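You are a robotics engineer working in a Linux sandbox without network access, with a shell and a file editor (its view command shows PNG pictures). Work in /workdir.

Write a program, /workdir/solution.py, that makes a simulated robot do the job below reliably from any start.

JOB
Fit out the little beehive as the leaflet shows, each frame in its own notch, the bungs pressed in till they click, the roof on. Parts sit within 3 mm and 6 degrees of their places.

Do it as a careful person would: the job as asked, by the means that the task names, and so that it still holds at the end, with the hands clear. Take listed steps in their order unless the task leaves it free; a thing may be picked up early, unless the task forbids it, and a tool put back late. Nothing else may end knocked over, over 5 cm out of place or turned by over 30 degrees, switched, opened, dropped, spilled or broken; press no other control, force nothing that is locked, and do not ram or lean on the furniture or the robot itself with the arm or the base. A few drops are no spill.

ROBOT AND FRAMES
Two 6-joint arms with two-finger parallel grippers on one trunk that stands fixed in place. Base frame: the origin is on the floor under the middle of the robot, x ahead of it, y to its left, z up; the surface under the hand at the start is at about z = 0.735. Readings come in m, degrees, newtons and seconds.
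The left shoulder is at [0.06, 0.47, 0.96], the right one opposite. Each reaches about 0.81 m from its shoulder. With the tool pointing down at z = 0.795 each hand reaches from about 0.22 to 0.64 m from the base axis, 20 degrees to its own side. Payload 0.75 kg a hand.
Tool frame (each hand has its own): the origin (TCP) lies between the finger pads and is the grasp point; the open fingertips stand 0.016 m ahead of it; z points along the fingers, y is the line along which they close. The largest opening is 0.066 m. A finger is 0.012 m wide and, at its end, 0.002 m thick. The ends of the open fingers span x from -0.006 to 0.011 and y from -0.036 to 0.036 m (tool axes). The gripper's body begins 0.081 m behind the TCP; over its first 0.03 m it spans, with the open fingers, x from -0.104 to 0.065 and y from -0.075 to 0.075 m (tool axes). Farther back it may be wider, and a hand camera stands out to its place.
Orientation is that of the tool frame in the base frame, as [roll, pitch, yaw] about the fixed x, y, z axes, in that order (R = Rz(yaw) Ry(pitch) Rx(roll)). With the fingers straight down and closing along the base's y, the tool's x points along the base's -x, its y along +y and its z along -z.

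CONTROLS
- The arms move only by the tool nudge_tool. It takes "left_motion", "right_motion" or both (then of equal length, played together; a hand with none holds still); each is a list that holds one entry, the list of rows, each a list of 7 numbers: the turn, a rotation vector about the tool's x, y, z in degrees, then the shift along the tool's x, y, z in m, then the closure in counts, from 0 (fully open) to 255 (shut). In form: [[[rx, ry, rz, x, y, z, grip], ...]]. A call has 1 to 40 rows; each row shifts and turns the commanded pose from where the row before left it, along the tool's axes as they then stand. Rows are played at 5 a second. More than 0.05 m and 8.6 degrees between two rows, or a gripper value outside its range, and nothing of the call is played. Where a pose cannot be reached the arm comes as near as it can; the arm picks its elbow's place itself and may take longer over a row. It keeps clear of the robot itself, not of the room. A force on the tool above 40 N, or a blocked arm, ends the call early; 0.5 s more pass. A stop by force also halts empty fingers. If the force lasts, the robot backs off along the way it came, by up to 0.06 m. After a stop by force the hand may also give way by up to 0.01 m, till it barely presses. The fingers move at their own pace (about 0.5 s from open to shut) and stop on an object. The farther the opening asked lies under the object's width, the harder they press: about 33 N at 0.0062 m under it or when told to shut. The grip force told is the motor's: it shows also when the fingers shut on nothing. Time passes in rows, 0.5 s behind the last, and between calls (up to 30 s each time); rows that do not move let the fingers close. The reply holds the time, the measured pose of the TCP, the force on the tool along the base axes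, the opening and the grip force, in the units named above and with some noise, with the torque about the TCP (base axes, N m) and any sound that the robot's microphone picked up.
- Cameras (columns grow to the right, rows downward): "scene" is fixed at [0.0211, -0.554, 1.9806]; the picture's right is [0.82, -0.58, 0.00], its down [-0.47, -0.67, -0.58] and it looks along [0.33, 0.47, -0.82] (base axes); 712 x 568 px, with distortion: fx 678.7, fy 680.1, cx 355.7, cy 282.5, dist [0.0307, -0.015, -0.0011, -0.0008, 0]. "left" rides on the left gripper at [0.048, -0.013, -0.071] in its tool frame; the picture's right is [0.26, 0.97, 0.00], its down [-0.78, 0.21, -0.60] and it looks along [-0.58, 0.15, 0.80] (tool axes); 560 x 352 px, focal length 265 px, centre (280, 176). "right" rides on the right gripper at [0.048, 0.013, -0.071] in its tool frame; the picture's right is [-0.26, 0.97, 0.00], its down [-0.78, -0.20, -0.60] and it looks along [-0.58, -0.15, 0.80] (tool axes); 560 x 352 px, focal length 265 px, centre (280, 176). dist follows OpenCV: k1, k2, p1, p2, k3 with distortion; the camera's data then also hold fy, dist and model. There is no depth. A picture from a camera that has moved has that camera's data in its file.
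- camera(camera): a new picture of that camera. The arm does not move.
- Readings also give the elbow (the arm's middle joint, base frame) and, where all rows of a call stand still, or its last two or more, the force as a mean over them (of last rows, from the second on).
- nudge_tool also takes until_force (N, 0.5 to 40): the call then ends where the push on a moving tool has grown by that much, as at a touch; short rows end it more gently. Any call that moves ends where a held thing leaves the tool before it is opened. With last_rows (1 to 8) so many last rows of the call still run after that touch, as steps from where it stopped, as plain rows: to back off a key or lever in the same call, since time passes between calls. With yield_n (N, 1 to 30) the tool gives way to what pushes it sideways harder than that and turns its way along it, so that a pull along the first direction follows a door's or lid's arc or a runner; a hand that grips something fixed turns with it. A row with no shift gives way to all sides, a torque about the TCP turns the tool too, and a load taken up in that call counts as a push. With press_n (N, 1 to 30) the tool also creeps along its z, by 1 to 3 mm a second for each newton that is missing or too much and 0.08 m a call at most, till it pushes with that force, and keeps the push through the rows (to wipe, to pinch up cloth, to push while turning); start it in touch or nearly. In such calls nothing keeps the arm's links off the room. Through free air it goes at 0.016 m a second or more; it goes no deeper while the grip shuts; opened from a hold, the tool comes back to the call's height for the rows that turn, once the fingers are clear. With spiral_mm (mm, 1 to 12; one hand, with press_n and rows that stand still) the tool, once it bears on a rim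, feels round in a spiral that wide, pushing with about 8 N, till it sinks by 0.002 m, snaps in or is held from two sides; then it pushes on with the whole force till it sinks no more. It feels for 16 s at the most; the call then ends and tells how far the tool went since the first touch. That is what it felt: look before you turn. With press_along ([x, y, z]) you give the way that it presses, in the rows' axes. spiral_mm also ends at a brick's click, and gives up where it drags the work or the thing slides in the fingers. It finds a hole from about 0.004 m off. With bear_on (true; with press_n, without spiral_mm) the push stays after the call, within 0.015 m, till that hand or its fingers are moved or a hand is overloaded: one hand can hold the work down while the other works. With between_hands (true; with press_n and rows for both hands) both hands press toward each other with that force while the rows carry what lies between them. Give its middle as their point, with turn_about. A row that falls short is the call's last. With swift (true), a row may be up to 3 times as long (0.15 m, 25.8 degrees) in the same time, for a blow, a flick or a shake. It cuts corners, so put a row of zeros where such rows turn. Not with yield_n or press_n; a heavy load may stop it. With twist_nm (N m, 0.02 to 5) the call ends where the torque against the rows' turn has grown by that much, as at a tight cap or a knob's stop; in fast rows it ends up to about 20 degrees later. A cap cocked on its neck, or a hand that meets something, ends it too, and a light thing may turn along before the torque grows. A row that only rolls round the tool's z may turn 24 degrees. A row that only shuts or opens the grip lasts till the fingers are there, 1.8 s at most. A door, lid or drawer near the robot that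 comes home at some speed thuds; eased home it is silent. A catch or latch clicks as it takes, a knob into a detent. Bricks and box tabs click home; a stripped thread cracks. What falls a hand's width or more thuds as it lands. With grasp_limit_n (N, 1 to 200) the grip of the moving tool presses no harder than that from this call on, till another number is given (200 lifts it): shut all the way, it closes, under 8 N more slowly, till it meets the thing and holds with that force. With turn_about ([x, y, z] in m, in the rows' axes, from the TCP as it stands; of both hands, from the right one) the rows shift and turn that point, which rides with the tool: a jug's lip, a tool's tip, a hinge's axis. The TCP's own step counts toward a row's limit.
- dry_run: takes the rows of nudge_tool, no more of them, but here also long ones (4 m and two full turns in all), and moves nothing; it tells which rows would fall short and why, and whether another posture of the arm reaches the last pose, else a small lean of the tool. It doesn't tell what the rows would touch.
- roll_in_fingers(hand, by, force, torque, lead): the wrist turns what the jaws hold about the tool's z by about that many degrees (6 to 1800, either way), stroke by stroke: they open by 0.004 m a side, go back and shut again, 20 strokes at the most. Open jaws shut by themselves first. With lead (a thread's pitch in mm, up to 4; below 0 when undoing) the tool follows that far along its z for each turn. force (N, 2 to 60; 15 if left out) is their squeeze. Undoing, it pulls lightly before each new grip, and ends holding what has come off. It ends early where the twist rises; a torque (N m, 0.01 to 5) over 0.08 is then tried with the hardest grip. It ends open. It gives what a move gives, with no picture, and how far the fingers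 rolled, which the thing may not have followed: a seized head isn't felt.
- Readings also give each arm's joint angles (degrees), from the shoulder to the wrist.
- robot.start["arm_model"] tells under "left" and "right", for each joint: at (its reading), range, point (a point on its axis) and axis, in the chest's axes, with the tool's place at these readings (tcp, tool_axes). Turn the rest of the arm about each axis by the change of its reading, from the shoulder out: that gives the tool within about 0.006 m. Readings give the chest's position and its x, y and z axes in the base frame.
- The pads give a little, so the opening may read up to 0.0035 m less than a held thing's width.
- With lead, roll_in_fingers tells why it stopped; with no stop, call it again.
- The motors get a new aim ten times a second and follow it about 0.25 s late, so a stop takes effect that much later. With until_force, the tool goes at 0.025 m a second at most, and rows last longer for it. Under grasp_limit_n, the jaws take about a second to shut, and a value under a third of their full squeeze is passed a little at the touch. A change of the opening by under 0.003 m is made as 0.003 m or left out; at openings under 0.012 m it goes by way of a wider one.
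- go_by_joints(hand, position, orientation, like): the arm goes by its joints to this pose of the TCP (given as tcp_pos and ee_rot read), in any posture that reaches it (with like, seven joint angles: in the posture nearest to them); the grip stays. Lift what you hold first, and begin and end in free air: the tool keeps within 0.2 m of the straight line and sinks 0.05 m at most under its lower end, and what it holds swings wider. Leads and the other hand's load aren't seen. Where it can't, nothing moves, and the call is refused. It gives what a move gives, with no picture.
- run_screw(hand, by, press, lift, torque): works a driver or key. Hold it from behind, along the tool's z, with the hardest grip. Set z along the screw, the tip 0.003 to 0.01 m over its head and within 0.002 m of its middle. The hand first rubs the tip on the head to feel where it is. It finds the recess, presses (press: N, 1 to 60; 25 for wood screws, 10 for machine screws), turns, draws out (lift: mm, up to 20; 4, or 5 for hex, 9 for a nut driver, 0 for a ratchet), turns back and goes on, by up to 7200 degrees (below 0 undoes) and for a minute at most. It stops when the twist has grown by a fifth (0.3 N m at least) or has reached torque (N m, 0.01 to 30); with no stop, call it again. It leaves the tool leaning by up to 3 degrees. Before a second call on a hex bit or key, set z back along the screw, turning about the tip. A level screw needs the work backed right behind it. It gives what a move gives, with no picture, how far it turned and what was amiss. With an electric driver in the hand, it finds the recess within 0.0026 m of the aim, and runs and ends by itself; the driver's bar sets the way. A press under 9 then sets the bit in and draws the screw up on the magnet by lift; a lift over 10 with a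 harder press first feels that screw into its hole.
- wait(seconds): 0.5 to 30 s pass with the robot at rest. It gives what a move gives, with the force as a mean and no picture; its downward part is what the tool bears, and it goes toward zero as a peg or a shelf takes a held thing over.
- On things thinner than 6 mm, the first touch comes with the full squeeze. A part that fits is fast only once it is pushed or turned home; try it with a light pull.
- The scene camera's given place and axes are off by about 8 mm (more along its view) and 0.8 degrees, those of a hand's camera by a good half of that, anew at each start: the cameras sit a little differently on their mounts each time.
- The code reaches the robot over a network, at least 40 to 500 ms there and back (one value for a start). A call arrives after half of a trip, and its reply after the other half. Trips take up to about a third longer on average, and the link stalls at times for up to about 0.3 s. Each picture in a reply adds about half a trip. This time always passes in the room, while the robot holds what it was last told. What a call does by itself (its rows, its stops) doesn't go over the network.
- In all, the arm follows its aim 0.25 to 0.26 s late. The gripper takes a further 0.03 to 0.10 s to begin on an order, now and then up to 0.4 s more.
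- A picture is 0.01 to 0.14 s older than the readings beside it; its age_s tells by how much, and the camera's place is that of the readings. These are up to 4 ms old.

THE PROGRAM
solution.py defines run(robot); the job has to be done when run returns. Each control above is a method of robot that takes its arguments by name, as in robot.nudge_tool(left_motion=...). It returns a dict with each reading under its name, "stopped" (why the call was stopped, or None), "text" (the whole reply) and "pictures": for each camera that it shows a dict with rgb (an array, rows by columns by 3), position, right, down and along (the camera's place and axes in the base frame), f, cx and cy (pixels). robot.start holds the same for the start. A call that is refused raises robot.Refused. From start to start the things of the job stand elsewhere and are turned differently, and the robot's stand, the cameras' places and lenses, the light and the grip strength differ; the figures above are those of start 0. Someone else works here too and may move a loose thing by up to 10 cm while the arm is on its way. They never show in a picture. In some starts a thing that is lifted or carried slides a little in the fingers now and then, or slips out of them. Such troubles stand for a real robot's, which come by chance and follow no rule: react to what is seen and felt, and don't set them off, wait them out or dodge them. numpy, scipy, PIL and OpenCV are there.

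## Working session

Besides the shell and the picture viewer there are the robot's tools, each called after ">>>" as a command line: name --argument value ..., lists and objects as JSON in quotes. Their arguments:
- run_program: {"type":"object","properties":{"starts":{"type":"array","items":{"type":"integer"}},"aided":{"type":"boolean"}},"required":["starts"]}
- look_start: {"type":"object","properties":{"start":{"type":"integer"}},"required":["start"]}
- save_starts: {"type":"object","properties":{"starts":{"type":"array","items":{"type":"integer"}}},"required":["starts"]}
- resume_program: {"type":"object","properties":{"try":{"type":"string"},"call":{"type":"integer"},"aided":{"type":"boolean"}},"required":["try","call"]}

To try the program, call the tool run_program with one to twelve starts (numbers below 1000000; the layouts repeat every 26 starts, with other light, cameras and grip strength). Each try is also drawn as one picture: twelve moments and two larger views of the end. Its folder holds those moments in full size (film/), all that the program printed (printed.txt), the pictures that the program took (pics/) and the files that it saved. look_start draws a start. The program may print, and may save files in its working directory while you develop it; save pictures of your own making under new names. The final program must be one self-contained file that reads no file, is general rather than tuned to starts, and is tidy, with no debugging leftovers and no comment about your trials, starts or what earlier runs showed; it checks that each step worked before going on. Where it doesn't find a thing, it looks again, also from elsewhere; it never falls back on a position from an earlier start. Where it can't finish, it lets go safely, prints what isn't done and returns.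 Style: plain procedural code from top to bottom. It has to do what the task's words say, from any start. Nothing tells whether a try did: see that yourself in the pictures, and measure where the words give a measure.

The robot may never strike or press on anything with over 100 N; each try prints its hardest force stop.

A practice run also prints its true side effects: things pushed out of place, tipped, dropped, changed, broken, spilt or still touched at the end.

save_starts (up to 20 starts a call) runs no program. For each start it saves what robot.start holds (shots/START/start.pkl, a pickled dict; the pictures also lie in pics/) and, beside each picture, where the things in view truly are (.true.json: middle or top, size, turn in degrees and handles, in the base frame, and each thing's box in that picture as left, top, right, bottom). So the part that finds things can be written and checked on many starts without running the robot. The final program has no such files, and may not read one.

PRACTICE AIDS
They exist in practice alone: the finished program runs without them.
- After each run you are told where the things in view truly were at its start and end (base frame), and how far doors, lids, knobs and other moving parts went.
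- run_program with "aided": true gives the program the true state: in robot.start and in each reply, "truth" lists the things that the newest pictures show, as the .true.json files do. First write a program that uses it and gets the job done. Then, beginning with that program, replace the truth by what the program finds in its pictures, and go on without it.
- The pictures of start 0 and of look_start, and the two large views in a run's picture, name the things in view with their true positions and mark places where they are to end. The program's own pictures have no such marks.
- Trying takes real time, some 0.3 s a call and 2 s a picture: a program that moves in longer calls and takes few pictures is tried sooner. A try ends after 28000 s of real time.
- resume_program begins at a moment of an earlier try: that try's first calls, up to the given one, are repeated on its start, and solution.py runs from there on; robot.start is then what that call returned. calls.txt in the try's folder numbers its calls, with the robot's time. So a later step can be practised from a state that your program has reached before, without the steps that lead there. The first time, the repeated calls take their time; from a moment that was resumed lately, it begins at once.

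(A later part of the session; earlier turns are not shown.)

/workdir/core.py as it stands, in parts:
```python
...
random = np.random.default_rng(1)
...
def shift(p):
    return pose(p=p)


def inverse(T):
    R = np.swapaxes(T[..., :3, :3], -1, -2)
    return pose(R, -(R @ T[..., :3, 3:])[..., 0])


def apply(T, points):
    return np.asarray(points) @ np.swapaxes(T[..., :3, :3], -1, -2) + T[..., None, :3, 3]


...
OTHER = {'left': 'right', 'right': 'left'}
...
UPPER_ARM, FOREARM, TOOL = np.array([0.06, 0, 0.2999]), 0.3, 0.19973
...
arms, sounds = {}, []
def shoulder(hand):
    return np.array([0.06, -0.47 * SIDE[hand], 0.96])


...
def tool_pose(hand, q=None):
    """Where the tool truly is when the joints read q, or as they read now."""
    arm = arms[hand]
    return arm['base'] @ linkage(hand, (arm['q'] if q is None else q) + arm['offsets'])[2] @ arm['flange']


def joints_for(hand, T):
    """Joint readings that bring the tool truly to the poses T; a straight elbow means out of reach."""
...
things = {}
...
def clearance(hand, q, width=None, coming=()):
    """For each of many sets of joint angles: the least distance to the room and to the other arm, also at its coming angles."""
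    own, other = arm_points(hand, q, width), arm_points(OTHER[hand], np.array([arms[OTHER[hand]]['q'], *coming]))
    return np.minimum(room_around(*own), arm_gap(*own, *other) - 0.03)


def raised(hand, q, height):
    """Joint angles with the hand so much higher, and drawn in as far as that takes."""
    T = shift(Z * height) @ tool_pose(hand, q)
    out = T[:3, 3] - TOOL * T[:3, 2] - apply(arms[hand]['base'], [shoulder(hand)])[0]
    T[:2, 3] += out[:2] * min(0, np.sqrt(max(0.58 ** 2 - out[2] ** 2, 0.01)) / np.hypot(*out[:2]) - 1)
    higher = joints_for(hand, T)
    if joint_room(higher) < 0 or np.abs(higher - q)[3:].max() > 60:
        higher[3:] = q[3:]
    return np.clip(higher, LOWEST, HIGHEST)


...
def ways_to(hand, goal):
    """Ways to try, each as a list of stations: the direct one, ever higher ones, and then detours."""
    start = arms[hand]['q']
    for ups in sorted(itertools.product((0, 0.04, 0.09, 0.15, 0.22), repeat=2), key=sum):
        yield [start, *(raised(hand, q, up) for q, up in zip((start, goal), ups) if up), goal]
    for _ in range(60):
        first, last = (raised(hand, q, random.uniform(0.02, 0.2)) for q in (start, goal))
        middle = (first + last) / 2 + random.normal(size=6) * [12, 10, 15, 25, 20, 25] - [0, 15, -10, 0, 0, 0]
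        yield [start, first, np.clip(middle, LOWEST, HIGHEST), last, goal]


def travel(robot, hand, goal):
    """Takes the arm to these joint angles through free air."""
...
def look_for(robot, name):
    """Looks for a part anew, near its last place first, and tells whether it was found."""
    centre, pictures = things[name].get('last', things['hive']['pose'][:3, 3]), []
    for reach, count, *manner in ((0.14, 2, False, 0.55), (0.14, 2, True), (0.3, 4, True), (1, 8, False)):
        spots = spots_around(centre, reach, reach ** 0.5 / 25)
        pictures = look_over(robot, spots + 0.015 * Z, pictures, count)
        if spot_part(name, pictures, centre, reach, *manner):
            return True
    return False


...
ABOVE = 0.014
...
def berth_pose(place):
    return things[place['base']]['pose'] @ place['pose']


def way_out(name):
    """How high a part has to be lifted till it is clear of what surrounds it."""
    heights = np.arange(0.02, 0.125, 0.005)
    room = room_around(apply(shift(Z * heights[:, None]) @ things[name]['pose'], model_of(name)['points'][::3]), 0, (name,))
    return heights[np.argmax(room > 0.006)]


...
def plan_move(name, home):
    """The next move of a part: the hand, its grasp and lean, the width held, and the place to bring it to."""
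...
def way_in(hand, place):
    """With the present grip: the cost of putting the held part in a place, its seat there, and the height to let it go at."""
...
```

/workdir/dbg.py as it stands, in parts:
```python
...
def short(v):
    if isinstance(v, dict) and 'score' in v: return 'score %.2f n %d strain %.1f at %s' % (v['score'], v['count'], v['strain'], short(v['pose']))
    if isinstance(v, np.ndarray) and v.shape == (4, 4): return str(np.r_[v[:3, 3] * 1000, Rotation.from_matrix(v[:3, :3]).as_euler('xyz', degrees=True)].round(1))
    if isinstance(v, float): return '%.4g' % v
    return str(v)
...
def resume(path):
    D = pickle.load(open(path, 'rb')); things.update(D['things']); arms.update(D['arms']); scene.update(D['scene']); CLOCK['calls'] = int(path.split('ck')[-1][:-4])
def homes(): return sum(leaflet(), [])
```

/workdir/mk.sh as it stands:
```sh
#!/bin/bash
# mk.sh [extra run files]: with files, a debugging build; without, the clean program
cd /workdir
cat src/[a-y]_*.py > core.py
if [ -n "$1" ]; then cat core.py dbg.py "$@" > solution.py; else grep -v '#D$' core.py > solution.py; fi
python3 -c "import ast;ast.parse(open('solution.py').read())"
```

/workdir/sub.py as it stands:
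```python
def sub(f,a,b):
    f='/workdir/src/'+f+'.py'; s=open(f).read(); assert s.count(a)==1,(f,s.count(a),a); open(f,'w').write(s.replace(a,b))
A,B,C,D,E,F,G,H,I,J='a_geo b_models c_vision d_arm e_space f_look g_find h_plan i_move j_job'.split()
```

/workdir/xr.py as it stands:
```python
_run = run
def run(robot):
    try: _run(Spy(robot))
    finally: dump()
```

```bash
cd /workdir && cp -r src v/src_bak9 && python3 - <<'EOF'
from sub import *
sub(G,"(0.14, 2, False, 0.55)","(0.14, 2, False, 0.7)")
sub(E,'''def raised(hand, q, height):
    """Joint angles with the hand so much higher, and drawn in as far as that takes."""
    T = shift(Z * height) @ tool_pose(hand, q)
    out = T[:3, 3] - TOOL * T[:3, 2] - apply(arms[hand]['base'], [shoulder(hand)])[0]
    T[:2, 3] += out[:2] * min(0, np.sqrt(max(0.58 ** 2 - out[2] ** 2, 0.01)) / np.hypot(*out[:2]) - 1)
''','''def raised(hand, q, height, inward=0.0):
    """Joint angles with the hand so much higher, and drawn in so far or as far as that height takes."""
    T = shift(Z * height) @ tool_pose(hand, q)
    out = T[:3, 3] - TOOL * T[:3, 2] - apply(arms[hand]['base'], [shoulder(hand)])[0]
    radius = np.hypot(*out[:2])
    T[:2, 3] += out[:2] / radius * min(-inward, np.sqrt(max(0.58 ** 2 - out[2] ** 2, 0.01)) - radius)
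''')
sub(E,'''    for _ in range(60):
        first, last = (raised(hand, q, random.uniform(0.02, 0.2)) for q in (start, goal))
        middle = (first + last) / 2 + random.normal(size=6) * [12, 10, 15, 25, 20, 25] - [0, 15, -10, 0, 0, 0]
''','''    for scale in np.linspace(0, 1.3, 90):
        first, last = (raised(hand, q, *random.uniform([0.02, 0], [0.2, 0.08])) for q in (start, goal))
        middle = (first + last) / 2 + scale * random.normal([0, -15, 10, 0, 0, 0], [12, 10, 15, 25, 20, 25])
''')
EOF
./mk.sh xr.py
cat > t87.py <<'EOF'
import sys,glob,re
exec(open(sys.argv[1]).read()); exec(open('dbg.py').read())
def note(*a): print('   ',*map(short,a)) if a[0]=='way grade' else None
def follow(robot,hand,path,touching=False):
    T=tool_pose(hand,path)@things[arms[hand]['held']]['in tool']; print('    rows',len(path),'max z %.0f'%(T[:,2,3].max()*1000-744),'maxtilt %.0f'%np.degrees(np.arccos(T[:,2,2].min())),'room %.0f'%(1000*clearance(hand,path)[3:-3].min())); return True
for d,want in (('043_start85','roof'),('041_start51','roof'),('043_start79','roof'),('043_start95','second bung'),('043_start93','landing board'),('043_start90','entrance block')):
    cks=sorted(glob.glob('runs/'+d+'/ck*.pkl'),key=lambda s:int(s.split('ck')[-1][:-4])); out=[]
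    for ck,(name,kind,home) in zip(cks,homes()):
        if name!=want: continue
        things.clear(); resume(ck)
        m=plan_move(name,home); hand=m['hand']; th=things[name]
        arms[OTHER[hand]]['q']=np.array([-60,-25,112,0,90,0.]); arms[hand].update(held=name,grip=0,q=joints_for(hand,shift(way_out(name)*Z)@th['pose']@m['grasp']))
        th.update({'in tool':inverse(m['grasp']),'width':m['width']}); place=m['place']
        seat=way_in(hand,place)[1]; goal=joints_for(hand,shift((place['gates'][0]+ABOVE)*Z-place['lead']*berth_pose(place)[:3,0])@things[place['base']]['pose']@seat@m['grasp'])
        print(d,name,short(th['pose']))
        for _ in range(2):
            try: travel(None,hand,goal)
            except Trouble as t: print('    ',t)
EOF
cat v/src_bak9/*.py > v/old_core.py; (python3 t87.py v/old_core.py > v/a.txt 2>&1 &  python3 t87.py core.py > v/b.txt 2>&1; wait); paste <(cut -c1-70 v/a.txt) <(cut -c1-70 v/b.txt) | column -t -s$'\t'
```

```text
bash: column: command not found
```

```bash
cd /workdir && cat v/a.txt; echo; cat v/b.txt
```

```text
043_start85 roof [ 723.2 -366.   744.2   -0.     0.1  100.4]
    way grade 0 84
     the right arm finds no free way
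    way grade 0 84
     the right arm finds no free way
041_start51 roof [ 708.6 -293.1  744.9   -0.2    0.3   86.2]
    way grade 1 84
    rows 80 max z 493 maxtilt 110 room 6
    way grade 1 84
    rows 81 max z 471 maxtilt 109 room 11
043_start79 roof [ 676.8 -253.2  744.4    0.1    0.3   92.4]
    rows 80 max z 290 maxtilt 90 room 25
    rows 80 max z 447 maxtilt 97 room 24
043_start95 second bung [367.5 -96.8 749.4 137.4  88.6 -50.7]
    rows 40 max z 363 maxtilt 91 room 26
    rows 40 max z 363 maxtilt 91 room 26
043_start93 landing board [ 387.6 -418.2  742.9    8.7   -4.8   23.3]
    way grade 2 24
    rows 51 max z 303 maxtilt 75 room 28
    way grade 2 24
    rows 51 max z 303 maxtilt 75 room 28
043_start90 entrance block [ 489.5 -398.4  742.6   13.4   -0.    -0.1]
    way grade 1 84
    rows 47 max z 204 maxtilt 21 room 13
    way grade 1 84
    rows 47 max z 204 maxtilt 21 room 13

043_start85 roof [ 723.2 -366.   744.2   -0.     0.1  100.4]
    way grade 2 48
    rows 38 max z 349 maxtilt 11 room 19
    way grade 2 70
    rows 41 max z 480 maxtilt 30 room 15
041_start51 roof [ 708.6 -293.1  744.9   -0.2    0.3   86.2]
    way grade 2 74
    rows 73 max z 349 maxtilt 102 room 23
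    way grade 2 76
    rows 65 max z 474 maxtilt 118 room 27
043_start79 roof [ 676.8 -253.2  744.4    0.1    0.3   92.4]
    rows 79 max z 377 maxtilt 113 room 37
    rows 80 max z 344 maxtilt 107 room 29
043_start95 second bung [367.5 -96.8 749.4 137.4  88.6 -50.7]
    rows 40 max z 363 maxtilt 91 room 26
    rows 40 max z 363 maxtilt 91 room 26
043_start93 landing board [ 387.6 -418.2  742.9    8.7   -4.8   23.3]
    way grade 2 24
    rows 51 max z 303 maxtilt 75 room 28
    way grade 2 24
    rows 51 max z 303 maxtilt 75 room 28
043_start90 entrance block [ 489.5 -398.4  742.6   13.4   -0.    -0.1]
    way grade 2 25
    rows 51 max z 199 maxtilt 20 room 24
    way grade 2 36
    rows 53 max z 216 maxtilt 16 room 24
```

>>> run_program --starts '[88,100,101,102,103,104,106,109,110,112,116,121]' --aided true

```text
start 88: the program ran to its end; ended at 1681 s after 1002 calls; force stops 0; side effects: none; picture: runs/046_start88/film.png
truly, at the start (base frame, m): mating hive box middle [0.526, 0.015, 0.802], turned -90.0 degrees; honey frame middle [0.633, 0.358, 0.785], turned -90.0 degrees; foundation frame middle [0.633, 0.202, 0.785], turned -90.0 degrees; brood frame middle [0.633, 0.41, 0.785], turned -90.0 degrees; foundation frame middle [0.633, 0.254, 0.785], turned -90.0 degrees; honey frame middle [0.633, 0.306, 0.785], turned -90.0 degrees; queen excluder middle [0.455, -0.17, 0.787], turned -90.0 degrees; frame feeder middle [0.229, -0.349, 0.777], turned -129.0 degrees; landing board middle [0.419, -0.314, 0.754], turned 81.0 degrees; entrance block middle [0.502, -0.413, 0.766], turned -108.0 degrees; crown board middle [0.416, 0.273, 0.756], turned 18.0 degrees; hive roof middle [0.623, -0.282, 0.773], turned -90.0 degrees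; feed hole bung middle [0.503, -0.216, 0.755], turned -41.0 degrees; feed hole bung middle [0.387, -0.413, 0.755], turned -141.0 degrees
truly, at the end (base frame, m): mating hive box middle [0.525, 0.015, 0.802], turned -91.0 degrees; landing board middle [0.45, 0.016, 0.766], turned -90.0 degrees; entrance block middle [0.482, 0.016, 0.788], turned -90.0 degrees; hive roof middle [0.556, 0.016, 0.884], turned -91.0 degrees
The hive is fitted out.

start 100: the program ran to its end; ended at 1927 s after 1074 calls; force stops 0; side effects: none; picture: runs/046_start100/film.png
truly, at the start (base frame, m): mating hive box middle [0.526, 0.015, 0.802], turned -90.0 degrees; honey frame middle [0.633, 0.358, 0.785], turned -90.0 degrees; foundation frame middle [0.633, 0.202, 0.785], turned -90.0 degrees; brood frame middle [0.633, 0.41, 0.785], turned -90.0 degrees; foundation frame middle [0.633, 0.254, 0.785], turned -90.0 degrees; honey frame middle [0.633, 0.306, 0.785], turned -90.0 degrees; queen excluder middle [0.455, -0.17, 0.787], turned -90.0 degrees; frame feeder middle [0.455, -0.235, 0.786], turned -90.0 degrees; landing board middle [0.346, -0.408, 0.745], turned -89.0 degrees; entrance block middle [0.483, -0.439, 0.763], turned 82.0 degrees; crown board middle [0.416, 0.314, 0.759], turned 97.0 degrees; hive roof middle [0.623, -0.282, 0.773], turned -90.0 degrees; feed hole bung middle [0.357, -0.134, 0.746], turned -177.0 degrees; feed hole bung middle [0.425, -0.3, 0.755], turned -90.0 degrees; hive parts board middle [0.545, 0.015, 0.745], turned -90.0 degrees
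truly, at the end (base frame, m): mating hive box middle [0.528, 0.014, 0.802], turned -88.0 degrees; landing board middle [0.453, 0.01, 0.766], turned -88.0 degrees; entrance block middle [0.485, 0.012, 0.788], turned -88.0 degrees; hive roof middle [0.559, 0.015, 0.884], turned -88.0 degrees
Trying again: the right arm was held up.
Trying again: the queen excluder has slid in the fingers.
The hive is fitted out.

start 101: the program ran to its end; ended at 2062 s after 1015 calls; force stops 0; side effects: none; picture: runs/046_start101/film.png
truly, at the start (base frame, m): mating hive box middle [0.526, -0.085, 0.802], turned -90.0 degrees; honey frame middle [0.633, 0.258, 0.785], turned -90.0 degrees; foundation frame middle [0.633, 0.102, 0.785], turned -90.0 degrees; brood frame middle [0.633, 0.31, 0.785], turned -90.0 degrees; foundation frame middle [0.633, 0.154, 0.785], turned -90.0 degrees; honey frame middle [0.633, 0.206, 0.785], turned -90.0 degrees; queen excluder middle [0.455, -0.27, 0.787], turned -90.0 degrees; frame feeder middle [0.455, -0.335, 0.786], turned -90.0 degrees; landing board middle [0.34, -0.528, 0.745], turned -80.0 degrees; entrance block middle [0.478, -0.401, 0.766], turned 142.0 degrees; crown board middle [0.414, 0.288, 0.756], turned 35.0 degrees; hive roof middle [0.623, -0.382, 0.773], turned -90.0 degrees; feed hole bung middle [0.4, -0.211, 0.755], turned -82.0 degrees; feed hole bung middle [0.425, -0.4, 0.755], turned -90.0 degrees; hive parts board middle [0.545, -0.085, 0.745], turned -90.0 degrees
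truly, at the end (base frame, m): mating hive box middle [0.525, -0.085, 0.802], turned -90.0 degrees; landing board middle [0.45, -0.084, 0.766], turned -90.0 degrees; entrance block middle [0.482, -0.084, 0.788], turned 90.0 degrees; hive roof middle [0.554, -0.085, 0.884], turned -90.0 degrees
The hive is fitted out.

start 102: the program ran to its end; ended at 1911 s after 948 calls; force stops 0; side effects: none; picture: runs/046_start102/film.png
truly, at the start (base frame, m): mating hive box middle [0.526, 0.015, 0.802], turned -90.0 degrees; honey frame middle [0.633, 0.358, 0.785], turned -90.0 degrees; foundation frame middle [0.633, 0.202, 0.785], turned -90.0 degrees; brood frame middle [0.633, 0.41, 0.785], turned -90.0 degrees; foundation frame middle [0.633, 0.254, 0.785], turned -90.0 degrees; honey frame middle [0.633, 0.306, 0.785], turned -90.0 degrees; queen excluder middle [0.455, -0.17, 0.787], turned -90.0 degrees; frame feeder middle [0.455, -0.235, 0.786], turned -90.0 degrees; landing board middle [0.408, -0.421, 0.754], turned -122.0 degrees; entrance block middle [0.5, -0.298, 0.766], turned 113.0 degrees; crown board middle [0.441, 0.403, 0.757], turned -103.0 degrees; hive roof middle [0.617, -0.331, 0.773], turned 90.0 degrees; feed hole bung middle [0.359, -0.135, 0.746], turned -57.0 degrees; feed hole bung middle [0.42, -0.285, 0.755], turned -117.0 degrees
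truly, at the end (base frame, m): mating hive box middle [0.527, 0.017, 0.802], turned -90.0 degrees; landing board middle [0.451, 0.016, 0.766], turned -90.0 degrees; entrance block middle [0.483, 0.016, 0.788], turned -90.0 degrees; hive roof middle [0.557, 0.015, 0.884], turned 90.0 degrees
The hive is fitted out.

start 103: the program ran to its end; ended at 2034 s after 945 calls; force stops 0; side effects: none; picture: runs/046_start103/film.png
truly, at the start (base frame, m): mating hive box middle [0.526, 0.015, 0.802], turned -90.0 degrees; honey frame middle [0.633, 0.358, 0.785], turned -90.0 degrees; foundation frame middle [0.633, 0.202, 0.785], turned -90.0 degrees; brood frame middle [0.633, 0.41, 0.785], turned -90.0 degrees; foundation frame middle [0.633, 0.254, 0.785], turned -90.0 degrees; honey frame middle [0.633, 0.306, 0.785], turned -90.0 degrees; queen excluder middle [0.455, -0.17, 0.787], turned -90.0 degrees; frame feeder middle [0.455, -0.235, 0.786], turned -90.0 degrees; landing board middle [0.311, -0.398, 0.745], turned 176.0 degrees; entrance block middle [0.474, -0.384, 0.766], turned 75.0 degrees; crown board middle [0.412, 0.368, 0.757], turned -78.0 degrees; hive roof middle [0.684, -0.295, 0.773], turned -2.0 degrees; feed hole bung middle [0.485, -0.3, 0.755], turned -90.0 degrees; feed hole bung middle [0.425, -0.3, 0.755], turned -90.0 degrees
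truly, at the end (base frame, m): mating hive box middle [0.524, 0.015, 0.802], turned -91.0 degrees; landing board middle [0.448, 0.016, 0.766], turned -90.0 degrees; entrance block middle [0.481, 0.016, 0.788], turned -91.0 degrees; hive roof middle [0.554, 0.016, 0.884], turned 90.0 degrees
Trying again: the left arm was stopped on its way.
The frame 1 slipped out of the fingers.
The hive is fitted out.

start 104: the program ran to its end; ended at 1927 s after 1029 calls; force stops 0; side effects: none; picture: runs/046_start104/film.png
truly, at the start (base frame, m): mating hive box middle [0.522, 0.114, 0.802], turned -90.0 degrees; honey frame middle [0.628, 0.458, 0.785], turned -90.0 degrees; foundation frame middle [0.628, 0.302, 0.785], turned -90.0 degrees; brood frame middle [0.628, 0.51, 0.785], turned -90.0 degrees; foundation frame middle [0.628, 0.354, 0.785], turned -90.0 degrees; honey frame middle [0.628, 0.406, 0.785], turned -90.0 degrees; queen excluder middle [0.451, -0.071, 0.787], turned -90.0 degrees; frame feeder middle [0.451, -0.136, 0.786], turned -90.0 degrees; landing board middle [0.383, -0.294, 0.754], turned -90.0 degrees; entrance block middle [0.443, -0.337, 0.747], turned -48.0 degrees; crown board middle [0.419, 0.438, 0.759], turned 44.0 degrees; hive roof middle [0.619, -0.182, 0.773], turned -90.0 degrees; feed hole bung middle [0.497, -0.242, 0.755], turned -135.0 degrees; feed hole bung middle [0.421, -0.201, 0.755], turned -90.0 degrees; hive parts board middle [0.541, 0.114, 0.745], turned -90.0 degrees
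truly, at the end (base frame, m): mating hive box middle [0.523, 0.115, 0.802], turned -89.0 degrees; landing board middle [0.448, 0.115, 0.766], turned -89.0 degrees; entrance block middle [0.48, 0.114, 0.788], turned 90.0 degrees; hive roof middle [0.554, 0.114, 0.884], turned 90.0 degrees
The hive is fitted out.

start 106: the program ran to its end; ended at 1634 s after 911 calls; force stops 0; side effects: none; picture: runs/046_start106/film.png
truly, at the start (base frame, m): mating hive box middle [0.51, -0.003, 0.802], turned -91.0 degrees; honey frame middle [0.62, 0.339, 0.785], turned -91.0 degrees; foundation frame middle [0.618, 0.183, 0.785], turned -91.0 degrees; brood frame middle [0.621, 0.391, 0.785], turned -91.0 degrees; foundation frame middle [0.619, 0.235, 0.785], turned -91.0 degrees; honey frame middle [0.62, 0.287, 0.785], turned -91.0 degrees; queen excluder middle [0.437, -0.187, 0.787], turned -91.0 degrees; frame feeder middle [0.436, -0.252, 0.786], turned -91.0 degrees; landing board middle [0.335, -0.392, 0.751], turned -173.0 degrees; entrance block middle [0.47, -0.387, 0.766], turned -91.0 degrees; crown board middle [0.397, 0.309, 0.759], turned -50.0 degrees; hive roof middle [0.604, -0.301, 0.773], turned -91.0 degrees; feed hole bung middle [0.32, -0.117, 0.746], turned 165.0 degrees; feed hole bung middle [0.44, -0.322, 0.755], turned -113.0 degrees; hive parts board middle [0.529, -0.003, 0.745], turned -91.0 degrees
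truly, at the end (base frame, m): mating hive box middle [0.51, -0.002, 0.802], turned -90.0 degrees; landing board middle [0.434, -0.001, 0.766], turned -90.0 degrees; entrance block middle [0.466, -0.002, 0.788], turned 90.0 degrees; hive roof middle [0.54, -0.003, 0.884], turned -90.0 degrees
The hive is fitted out.

start 109: the program ran to its end; ended at 1634 s after 895 calls; force stops 0; side effects: none; picture: runs/046_start109/film.png
truly, at the start (base frame, m): mating hive box middle [0.526, 0.015, 0.802], turned -90.0 degrees; honey frame middle [0.633, 0.358, 0.785], turned -90.0 degrees; foundation frame middle [0.633, 0.202, 0.785], turned -90.0 degrees; brood frame middle [0.633, 0.41, 0.785], turned -90.0 degrees; foundation frame middle [0.633, 0.254, 0.785], turned -90.0 degrees; honey frame middle [0.633, 0.306, 0.785], turned -90.0 degrees; queen excluder middle [0.455, -0.17, 0.787], turned -90.0 degrees; frame feeder middle [0.459, -0.245, 0.786], turned 85.0 degrees; landing board middle [0.31, -0.374, 0.745], turned 106.0 degrees; entrance block middle [0.47, -0.43, 0.763], turned 121.0 degrees; crown board middle [0.435, 0.357, 0.759], turned 97.0 degrees; hive roof middle [0.617, -0.35, 0.773], turned 90.0 degrees; feed hole bung middle [0.485, -0.3, 0.755], turned -90.0 degrees; feed hole bung middle [0.423, -0.333, 0.755], turned -172.0 degrees
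truly, at the end (base frame, m): mating hive box middle [0.526, 0.015, 0.802], turned -90.0 degrees; landing board middle [0.451, 0.015, 0.766], turned -90.0 degrees; entrance block middle [0.484, 0.016, 0.788], turned -90.0 degrees; hive roof middle [0.556, 0.017, 0.884], turned 91.0 degrees
The hive is fitted out.

start 110: the program ran to its end; ended at 2097 s after 1317 calls; force stops 0; side effects: none; picture: runs/046_start110/film.png
truly, at the start (base frame, m): mating hive box middle [0.526, 0.015, 0.802], turned -90.0 degrees; honey frame middle [0.633, 0.358, 0.785], turned -90.0 degrees; foundation frame middle [0.633, 0.202, 0.785], turned -90.0 degrees; brood frame middle [0.633, 0.41, 0.785], turned -90.0 degrees; foundation frame middle [0.633, 0.254, 0.785], turned -90.0 degrees; honey frame middle [0.633, 0.306, 0.785], turned -90.0 degrees; queen excluder middle [0.455, -0.17, 0.787], turned -90.0 degrees; frame feeder middle [0.316, -0.417, 0.777], turned -28.0 degrees; landing board middle [0.457, -0.417, 0.754], turned -85.0 degrees; entrance block middle [0.35, -0.158, 0.745], turned 160.0 degrees; crown board middle [0.414, 0.335, 0.756], turned -26.0 degrees; hive roof middle [0.666, -0.373, 0.772], turned -88.0 degrees; feed hole bung middle [0.461, -0.209, 0.755], turned -62.0 degrees; feed hole bung middle [0.452, -0.306, 0.755], turned 127.0 degrees
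truly, at the end (base frame, m): mating hive box middle [0.524, 0.017, 0.802], turned -91.0 degrees; landing board middle [0.448, 0.017, 0.766], turned -91.0 degrees; entrance block middle [0.48, 0.017, 0.788], turned 89.0 degrees; hive roof middle [0.553, 0.017, 0.884], turned -91.0 degrees
Trying again: the right arm was stopped on its way.
The entrance block slipped out of the fingers.
Trying again: the roof does not go into its place.
Trying again: the roof is not seen in the fingers.
Trying again: the roof is not seen in the fingers.
Trying again: the roof is not seen in the fingers.
Trying again: the roof is not seen in the fingers.
Trying again: the roof is not seen in the fingers.
Trying again: the roof does not go into its place.
Trying again: the roof does not go into its place.
Trying again: the roof does not go into its place.
Trying again: the roof does not go into its place.
The hive is fitted out.

start 112: the program ran to its end; ended at 1519 s after 907 calls; force stops 0; side effects: none; picture: runs/046_start112/film.png
truly, at the start (base frame, m): mating hive box middle [0.526, 0.015, 0.802], turned -90.0 degrees; honey frame middle [0.633, 0.358, 0.785], turned -90.0 degrees; foundation frame middle [0.633, 0.202, 0.785], turned -90.0 degrees; brood frame middle [0.633, 0.41, 0.785], turned -90.0 degrees; foundation frame middle [0.633, 0.254, 0.785], turned -90.0 degrees; honey frame middle [0.633, 0.306, 0.785], turned -90.0 degrees; queen excluder middle [0.455, -0.17, 0.787], turned -90.0 degrees; frame feeder middle [0.455, -0.235, 0.786], turned -90.0 degrees; landing board middle [0.351, -0.377, 0.75], turned -51.0 degrees; entrance block middle [0.475, -0.464, 0.741], turned 1.0 degrees; crown board middle [0.418, 0.309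, 0.759], turned 108.0 degrees; hive roof middle [0.623, -0.282, 0.773], turned -90.0 degrees; feed hole bung middle [0.485, -0.3, 0.755], turned -90.0 degrees; feed hole bung middle [0.442, -0.345, 0.755], turned -84.0 degrees; hive parts board middle [0.545, 0.015, 0.745], turned -90.0 degrees
truly, at the end (base frame, m): mating hive box middle [0.524, 0.016, 0.802], turned -91.0 degrees; landing board middle [0.448, 0.017, 0.766], turned -90.0 degrees; entrance block middle [0.481, 0.016, 0.788], turned 91.0 degrees; hive roof middle [0.553, 0.016, 0.884], turned -91.0 degrees
Trying again: the entrance block is no longer there.
The hive is fitted out.

start 116: the program ran to its end; ended at 2078 s after 1033 calls; force stops 0; side effects: none; picture: runs/046_start116/film.png
truly, at the start (base frame, m): mating hive box middle [0.526, 0.015, 0.802], turned -90.0 degrees; honey frame middle [0.633, 0.358, 0.785], turned -90.0 degrees; foundation frame middle [0.633, 0.202, 0.785], turned -90.0 degrees; brood frame middle [0.633, 0.41, 0.785], turned -90.0 degrees; foundation frame middle [0.633, 0.254, 0.785], turned -90.0 degrees; honey frame middle [0.633, 0.306, 0.785], turned -90.0 degrees; queen excluder middle [0.455, -0.17, 0.787], turned -90.0 degrees; frame feeder middle [0.455, -0.235, 0.786], turned -90.0 degrees; landing board middle [0.32, -0.396, 0.745], turned -36.0 degrees; entrance block middle [0.478, -0.426, 0.763], turned 90.0 degrees; crown board middle [0.399, 0.372, 0.756], turned -38.0 degrees; hive roof middle [0.62, -0.363, 0.773], turned 85.0 degrees; feed hole bung middle [0.485, -0.3, 0.755], turned -90.0 degrees; feed hole bung middle [0.425, -0.3, 0.755], turned -90.0 degrees; hive parts board middle [0.545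, 0.015, 0.745], turned -90.0 degrees
truly, at the end (base frame, m): mating hive box middle [0.523, 0.017, 0.802], turned -91.0 degrees; landing board middle [0.447, 0.017, 0.766], turned -91.0 degrees; entrance block middle [0.48, 0.017, 0.788], turned -90.0 degrees; hive roof middle [0.552, 0.016, 0.884], turned 89.0 degrees
Trying again: the left arm was stopped while lifting.
The frame 5 slipped out of the fingers.
The hive is fitted out.

start 121: the program ran to its end; ended at 1725 s after 893 calls; force stops 0; side effects: none; picture: runs/046_start121/film.png
truly, at the start (base frame, m): mating hive box middle [0.526, 0.015, 0.802], turned -90.0 degrees; honey frame middle [0.633, 0.358, 0.785], turned -90.0 degrees; foundation frame middle [0.633, 0.202, 0.785], turned -90.0 degrees; brood frame middle [0.633, 0.41, 0.785], turned -90.0 degrees; foundation frame middle [0.633, 0.254, 0.785], turned -90.0 degrees; honey frame middle [0.633, 0.306, 0.785], turned -90.0 degrees; queen excluder middle [0.455, -0.17, 0.787], turned -90.0 degrees; frame feeder middle [0.455, -0.235, 0.786], turned -90.0 degrees; landing board middle [0.42, -0.36, 0.754], turned -90.0 degrees; entrance block middle [0.483, -0.395, 0.766], turned 171.0 degrees; crown board middle [0.416, 0.31, 0.756], turned -1.0 degrees; hive roof middle [0.623, -0.282, 0.773], turned -90.0 degrees; feed hole bung middle [0.36, -0.104, 0.749], turned -105.0 degrees; feed hole bung middle [0.3, -0.394, 0.746], turned 129.0 degrees; hive parts board middle [0.545, 0.015, 0.745], turned -90.0 degrees
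truly, at the end (base frame, m): mating hive box middle [0.526, 0.016, 0.802], turned -90.0 degrees; landing board middle [0.45, 0.016, 0.766], turned -89.0 degrees; entrance block middle [0.483, 0.016, 0.788], turned 90.0 degrees; hive roof middle [0.555, 0.016, 0.884], turned -89.0 degrees
The hive is fitted out.
```

```bash
cd /workdir && python3 ev.py 046 | cut -c1-260
```

```text
== runs/046_start100 [1072 1915s] C
  attempts entranc:1 landing:0 landing:0 frame5:0 frame4:0 frame3:0 frame2:0 frame1:0 queenex:0 queenex:0 feeder:0 crownbo:0 firstbu:0 secondb:2 roof:1 | presses 10
   [494 974s] HIVE MOVED [-1.3  1.   0.   0.   0.   0.4]
   [536 1050s] TROUBLE the right arm was held up
   [550 1081s] HIVE MOVED [ 2.5 -1.1  0.   0.   0.   1.8]
   [550 1081s] TROUBLE the queen excluder has slid in the fingers
   [608 1168s] HIVE MOVED [ 0.9 -0.2  0.   0.   0.   0.2]
   [807 1544s] HIVE MOVED [ 1.   0.5  0.   0.   0.  -0.4]
   [1072 1915s] HIVE MOVED [-0.1 -0.8  0.   0.   0.   0.4]
  own  entranc 1.3/0 landing 0.4/1 frame5 1.2/1 frame4 1.1/1 frame3 0.5/0 frame2 2.4/1 frame1 0.8/1 queenex 1.0/0 feeder 0.7/1 crownbo 1.1/0 roof 2.8/0
  true entranc0 0.6/0/0 landing0 1.6/0/0 honey f1 1.6/0/0 foundat1 0.8/0/0 brood f0 1.0/0/0 foundat0 0.2/0/1 honey f0 0.4/0/0 queen e0 0.4/0/0 frame f0 0.6/0/0 crown b0 0.9/0/0 feed ho0 0.8/0/0 feed ho1 0.7/0/0 hive ro0 2.2/0/0
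== runs/046_start101 [1014 2053s] C
  attempts entranc:0 landing:0 frame5:0 frame5:0 frame4:0 frame4:0 frame3:0 frame3:1 frame2:1 frame1:0 queenex:0 feeder:0 crownbo:0 crownbo:0 firstbu:0 secondb:0 roof:0 | presses 10
   [565 1244s] HIVE MOVED [-0.2  0.4  0.   0.   0.  -0.4]
  own  entranc 0.4/0 landing 1.0/1 frame5 0.7/0 frame4 0.4/1 frame3 2.1/1 frame2 0.9/1 frame1 1.3/1 queenex 0.4/0 feeder 0.8/0 crownbo 1.4/0 roof 1.2/1
  true entranc0 1.1/0/0 landing0 1.4/0/0 honey f1 1.4/0/0 foundat1 0.9/0/0 brood f0 0.9/0/0 foundat0 0.2/0/0 honey f0 1.0/0/0 queen e0 0.2/0/0 frame f0 0.9/0/0 crown b0 1.4/0/0 feed ho0 1.0/0/0 feed ho1 1.7/1/0 hive ro0 1.0/0/0
== runs/046_start102 [946 1900s] CH
  attempts entranc:4 landing:0 frame5:0 frame4:0 frame3:2 frame2:1 frame1:0 queenex:0 feeder:0 crownbo:0 firstbu:0 secondb:0 roof:0 | presses 9
   [151 429s] HIVE MOVED [ 0.5  0.6  0.   0.   0.  -0.4]
   [736 1515s] HIVE MOVED [1.4 1.  0.  0.  0.  0. ]
  own  entranc 0.5/0 landing 0.8/0 frame5 0.6/1 frame4 0.9/1 frame3 0.9/0 frame2 0.8/0 frame1 1.5/0 queenex 1.3/0 feeder 3.3/1 crownbo 2.2/0 roof 2.0/0
  true entranc0 1.1/0/0 landing0 1.1/0/0 honey f1 0.9/0/0 foundat1 1.4/0/0 brood f0 1.5/0/0 foundat0 1.4/0/0 honey f0 1.4/0/0 queen e0 0.2/0/0 frame f0 0.1/0/-1 crown b0 1.0/0/0 feed ho0 1.0/1/0 feed ho1 1.5/0/0 hive ro0 2.4/0/0[ 0.9 -2.   1. ]
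== runs/046_start103 [944 2023s] CH
  attempts entranc:0 landing:2 frame5:0 frame4:1 frame3:0 frame2:0 frame1:0 queenex:0 feeder:0 crownbo:0 firstbu:0 secondb:0 secondb:0 roof:0 | presses 10
   [427 970s] STOP stopped in row 5 (left hand): the held thing left the tool; the commanded pose is now the measured one []
   [427 970s] TROUBLE the left arm was stopped on its way
   [494 1094s] HIVE MOVED [-1.1 -0.2  0.   0.   0.  -0.6]
  own  entranc 0.6/1 landing 0.4/1 frame5 0.6/1 frame4 1.2/1 frame3 0.5/0 frame2 1.1/1 frame1 1.6/1 queenex 0.8/1 feeder 1.5/1 crownbo 1.2/0 roof 2.1/1
  true entranc0 0.5/0/0 landing0 0.5/0/1 honey f1 1.7/0/0 foundat1 1.1/0/0 brood f0 0.8/0/0 foundat0 0.6/0/0 honey f0 0.6/0/0 queen e0 1.2/0/0 frame f0 1.6/0/0 crown b0 1.5/0/0 feed ho1 1.5/0/0 feed ho0 2.0/0/0 hive ro0 2.0/0/1
== runs/046_start104 [1027 1915s] C
  attempts entranc:0 entranc:3 landing:0 landing:0 frame5:0 frame4:0 frame3:1 frame2:0 frame1:0 queenex:0 feeder:0 crownbo:0 firstbu:0 firstbu:0 secondb:0 roof:0 roof:0 | presses 10
   [550 1057s] HIVE MOVED [1.4 0.5 0.  0.  0.  0.5]
  own  entranc 0.7/0 landing 0.7/1 frame5 1.1/1 frame4 1.0/0 frame3 1.6/1 frame2 0.9/0 frame1 0.8/0 queenex 1.0/1 feeder 1.0/0 crownbo 1.8/0 roof 1.9/0
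  true entranc0 0.5/0/-1 landing0 1.6/0/0 honey f1 1.3/0/0 foundat1 1.0/0/0 brood f0 1.5/0/0 foundat0 2.1/0/0 honey f0 1.7/0/0 queen e0 0.9/0/-1 frame f0 0.9/0/0 crown b0 1.8/0/-1 feed ho0 2.1/0/0 feed ho1 1.1/0/0 hive ro0 2.6/0/-1[ 1.9 -1.5  1. ]
== runs/046_start106 [910 1625s] CH
  attempts entranc:0 landing:0 frame5:1 frame4:1 frame3:1 frame2:0 frame1:0 queenex:0 feeder:0 crownbo:0 firstbu:1 secondb:0 roof:0 | presses 9
   [655 1194s] HIVE MOVED [0.6 0.5 0.  0.  0.  0.3]
   [701 1296s] HIVE MOVED [ 0.9  0.6  0.   0.   0.  -0.2]
  own  entranc 0.8/0 landing 1.2/1 frame5 1.1/0 frame4 1.8/0 frame3 0.9/1 frame2 1.0/0 frame1 1.8/0 queenex 0.4/0 feeder 1.3/0 crownbo 1.1/0 roof 1.5/1
  true entranc0 0.5/0/0 landing0 1.1/0/0 honey f1 1.0/0/0 foundat1 0.9/0/0 brood f0 0.9/0/0 foundat0 0.9/0/0 honey f0 1.9/0/0 queen e0 0.2/0/0 frame f0 1.0/0/0 crown b0 0.2/0/0 feed ho0 0.5/0/0 feed ho1 1.2/0/0 hive ro0 1.7/0/0
== runs/046_start109 [894 1626s] CH
  attempts entranc:0 landing:0 frame5:0 frame4:0 frame3:0 frame2:0 frame1:0 queenex:0 feeder:0 crownbo:0 firstbu:0 firstbu:0 secondb:0 roof:0 | presses 10
   [617 1160s] HIVE MOVED [0.6 0.2 0.  0.  0.  0.3]
  own  entranc 1.2/1 landing 0.4/0 frame5 0.8/1 frame4 0.1/1 frame3 0.9/0 frame2 0.7/0 frame1 0.8/0 queenex 0.8/0 feeder 0.6/0 crownbo 1.0/0 roof 1.8/1
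  true entranc0 1.8/0/0 landing0 1.0/0/0 honey f1 1.0/0/0 foundat1 0.2/0/0 brood f0 0.2/0/0 foundat0 0.9/0/0 honey f0 0.9/0/0 queen e0 0.9/0/0 frame f0 0.9/0/0 crown b0 1.4/0/0 feed ho0 1.5/1/0 feed ho1 1.0/0/0 hive ro0 2.4/0/1[0.9 2.  1. ]
== runs/046_start110 [1316 2088s] C
  attempts entranc:0 entranc:3 landing:1 frame5:0 frame4:1 frame3:0 frame2:0 frame1:0 queenex:1 feeder:0 crownbo:0 firstbu:0 firstbu:0 secondb:0 roof:0 | presses 10
   [77 288s] STOP stopped in row 21 (right hand): the held thing left the tool; the commanded pose is now the measured one []
   [77 288s] TROUBLE the right arm was stopped on its way
   [557 1033s] HIVE MOVED [-1.8  1.2  0.   0.   0.  -0.5]
   [1040 1753s] TROUBLE the roof does not go into its place
   [1043 1758s] TROUBLE the roof is not seen in the fingers
   [1047 1764s] TROUBLE the roof is not seen in the fingers
   [1051 1770s] TROUBLE the roof is not seen in the fingers
   [1060 1779s] TROUBLE the roof is not seen in the fingers
   [1064 1787s] TROUBLE the roof is not seen in the fingers
   [1112 1833s] TROUBLE the roof does not go into its place
   [1160 1879s] TROUBLE the roof does not go into its place
   [1210 1926s] TROUBLE the roof does not go into its place
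   [1258 1972s] TROUBLE the roof does not go into its place
  own  entranc 0.4/1 landing 0.7/1 frame5 1.3/1 frame4 2.3/1 frame3 1.5/1 frame2 0.5/1 frame1 0.7/0 queenex 0.5/0 feeder 0.5/1 crownbo 1.3/0 roof 1.0/1
  true entranc0 0.9/0/0 landing0 1.4/0/0 honey f1 0.8/0/0 foundat1 1.1/0/1 brood f0 0.7/0/1 foundat0 1.3/0/0 honey f0 0.9/0/0 queen e0 0.5/0/0 frame f0 0.8/0/0 crown b0 1.2/0/0 feed ho0 1.7/0/0 feed ho1 0.1/0/0 hive ro0 1.1/0/0
== runs/046_start112 [906 1511s] CH
  attempts entranc:0 landing:0 frame5:0 frame4:1 frame3:1 frame2:0 frame1:0 queenex:0 feeder:0 crownbo:0 firstbu:0 firstbu:0 secondb:0 roof:0 | presses 9
   [63 252s] TROUBLE the entrance block is no longer there
   [470 834s] HIVE MOVED [-0.9  0.8  0.   0.   0.  -0.5]
   [638 1095s] HIVE MOVED [-0.1  0.8  0.   0.   0.  -0.3]
   [792 1350s] HIVE MOVED [-0.1 -0.8  0.   0.   0.   0.3]
  own  entranc 0.3/1 landing 0.6/1 frame5 0.6/1 frame4 2.0/1 frame3 0.8/1 frame2 0.7/0 frame1 0.9/1 queenex 0.6/1 feeder 0.6/0 crownbo 1.4/0 roof 1.4/0
  true entranc0 0.9/0/2 landing0 0.5/0/1 honey f1 0.8/0/0 foundat1 1.1/0/0 brood f0 0.7/0/0 foundat0 0.6/0/0 honey f0 0.6/0/0 queen e0 0.5/0/0 frame f0 1.6/0/0 crown b0 0.6/0/0 feed ho0 1.1/0/0 feed ho1 0.1/0/0 hive ro0 1.1/0/0
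== runs/046_start116 [1031 2066s] C
  attempts entranc:1 landing:0 frame5:0 frame4:0 frame4:0 frame3:0 frame2:0 frame1:0 queenex:0 feeder:0 crownbo:0 firstbu:0 firstbu:0 secondb:0 roof:0 | presses 12
   [160 506s] STOP stopped in row 5 (left hand): the held thing left the tool; the commanded pose is now the measured one []
   [160 506s] TROUBLE the left arm was stopped while lifting
   [357 851s] HIVE MOVED [ 0.1  1.2  0.   0.   0.  -0.1]
   [548 1166s] HIVE MOVED [-1.6  1.2  0.   0.   0.  -0.6]
   [778 1638s] HIVE MOVED [-1.  -0.4  0.   0.   0.  -0.2]
  own  entranc 0.3/0 landing 1.6/1 frame5 0.8/0 frame4 0.5/0 frame3 0.7/0 frame2 0.9/1 frame1 3.4/0 queenex 0.7/0 feeder 1.2/1 crownbo 1.6/0 roof 0.9/1
  true entranc0 0.9/0/1 landing0 1.4/0/0 honey f1 0.8/0/0 foundat1 0.5/0/0 brood f0 0.7/0/0 foundat0 1.0/0/0 honey f0 1.3/0/0 queen e0 1.2/0/0 frame f0 1.6/0/0 crown b0 1.1/0/0 feed ho0 1.2/0/0 feed ho1 1.1/1/0 hive ro0 1.1/0/0
== runs/046_start121 [891 1714s] CH
  attempts entranc:0 landing:1 frame5:0 frame4:0 frame3:0 frame2:0 frame1:0 queenex:1 feeder:0 crownbo:0 firstbu:0 secondb:0 roof:0 | presses 9
  own  entranc 0.2/1 landing 0.9/1 frame5 0.6/1 frame4 1.0/1 frame3 2.4/0 frame2 1.1/1 frame1 1.1/1 queenex 1.1/1 feeder 0.8/1 crownbo 0.7/0 roof 0.9/0
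  true entranc0 0.4/0/0 landing0 0.4/0/1 honey f1 1.0/0/0 foundat1 0.9/0/0 brood f0 0.9/0/0 foundat0 1.4/0/0 honey f0 1.4/0/0 queen e0 0.9/0/0 frame f0 0.9/0/0 crown b0 0.2/0/0 feed ho0 0.5/0/0 feed ho1 1.0/1/0 hive ro0 1.0/0/1
== runs/046_start88 [1000 1670s] C
  attempts entranc:1 landing:0 frame5:0 frame4:0 frame3:1 frame2:0 frame1:0 queenex:1 feeder:0 crownbo:0 firstbu:1 secondb:0 secondb:0 roof:2 | presses 9
   [493 928s] HIVE MOVED [-0.7  0.2  0.   0.   0.  -0.5]
   [843 1473s] HIVE MOVED [ 0.5  0.1  0.   0.   0.  -0.3]
  own  entranc 0.6/1 landing 1.5/1 frame5 1.2/1 frame4 1.1/1 frame3 1.0/1 frame2 0.8/1 frame1 3.0/3 queenex 0.7/1 feeder 0.7/1 crownbo 1.1/0 roof 1.7/0
  true entranc0 0.5/0/1 landing0 1.0/0/1 honey f1 1.6/0/0 foundat1 1.1/0/0 brood f0 0.8/0/0 foundat0 1.0/0/0 honey f0 0.6/0/0 queen e0 1.8/0/0 frame f0 1.6/0/0 crown b0 1.8/0/0 feed ho1 1.5/0/0 feed ho0 2.1/0/0 hive ro0 2.6/0/0[1.9 1.5 1. ]
```

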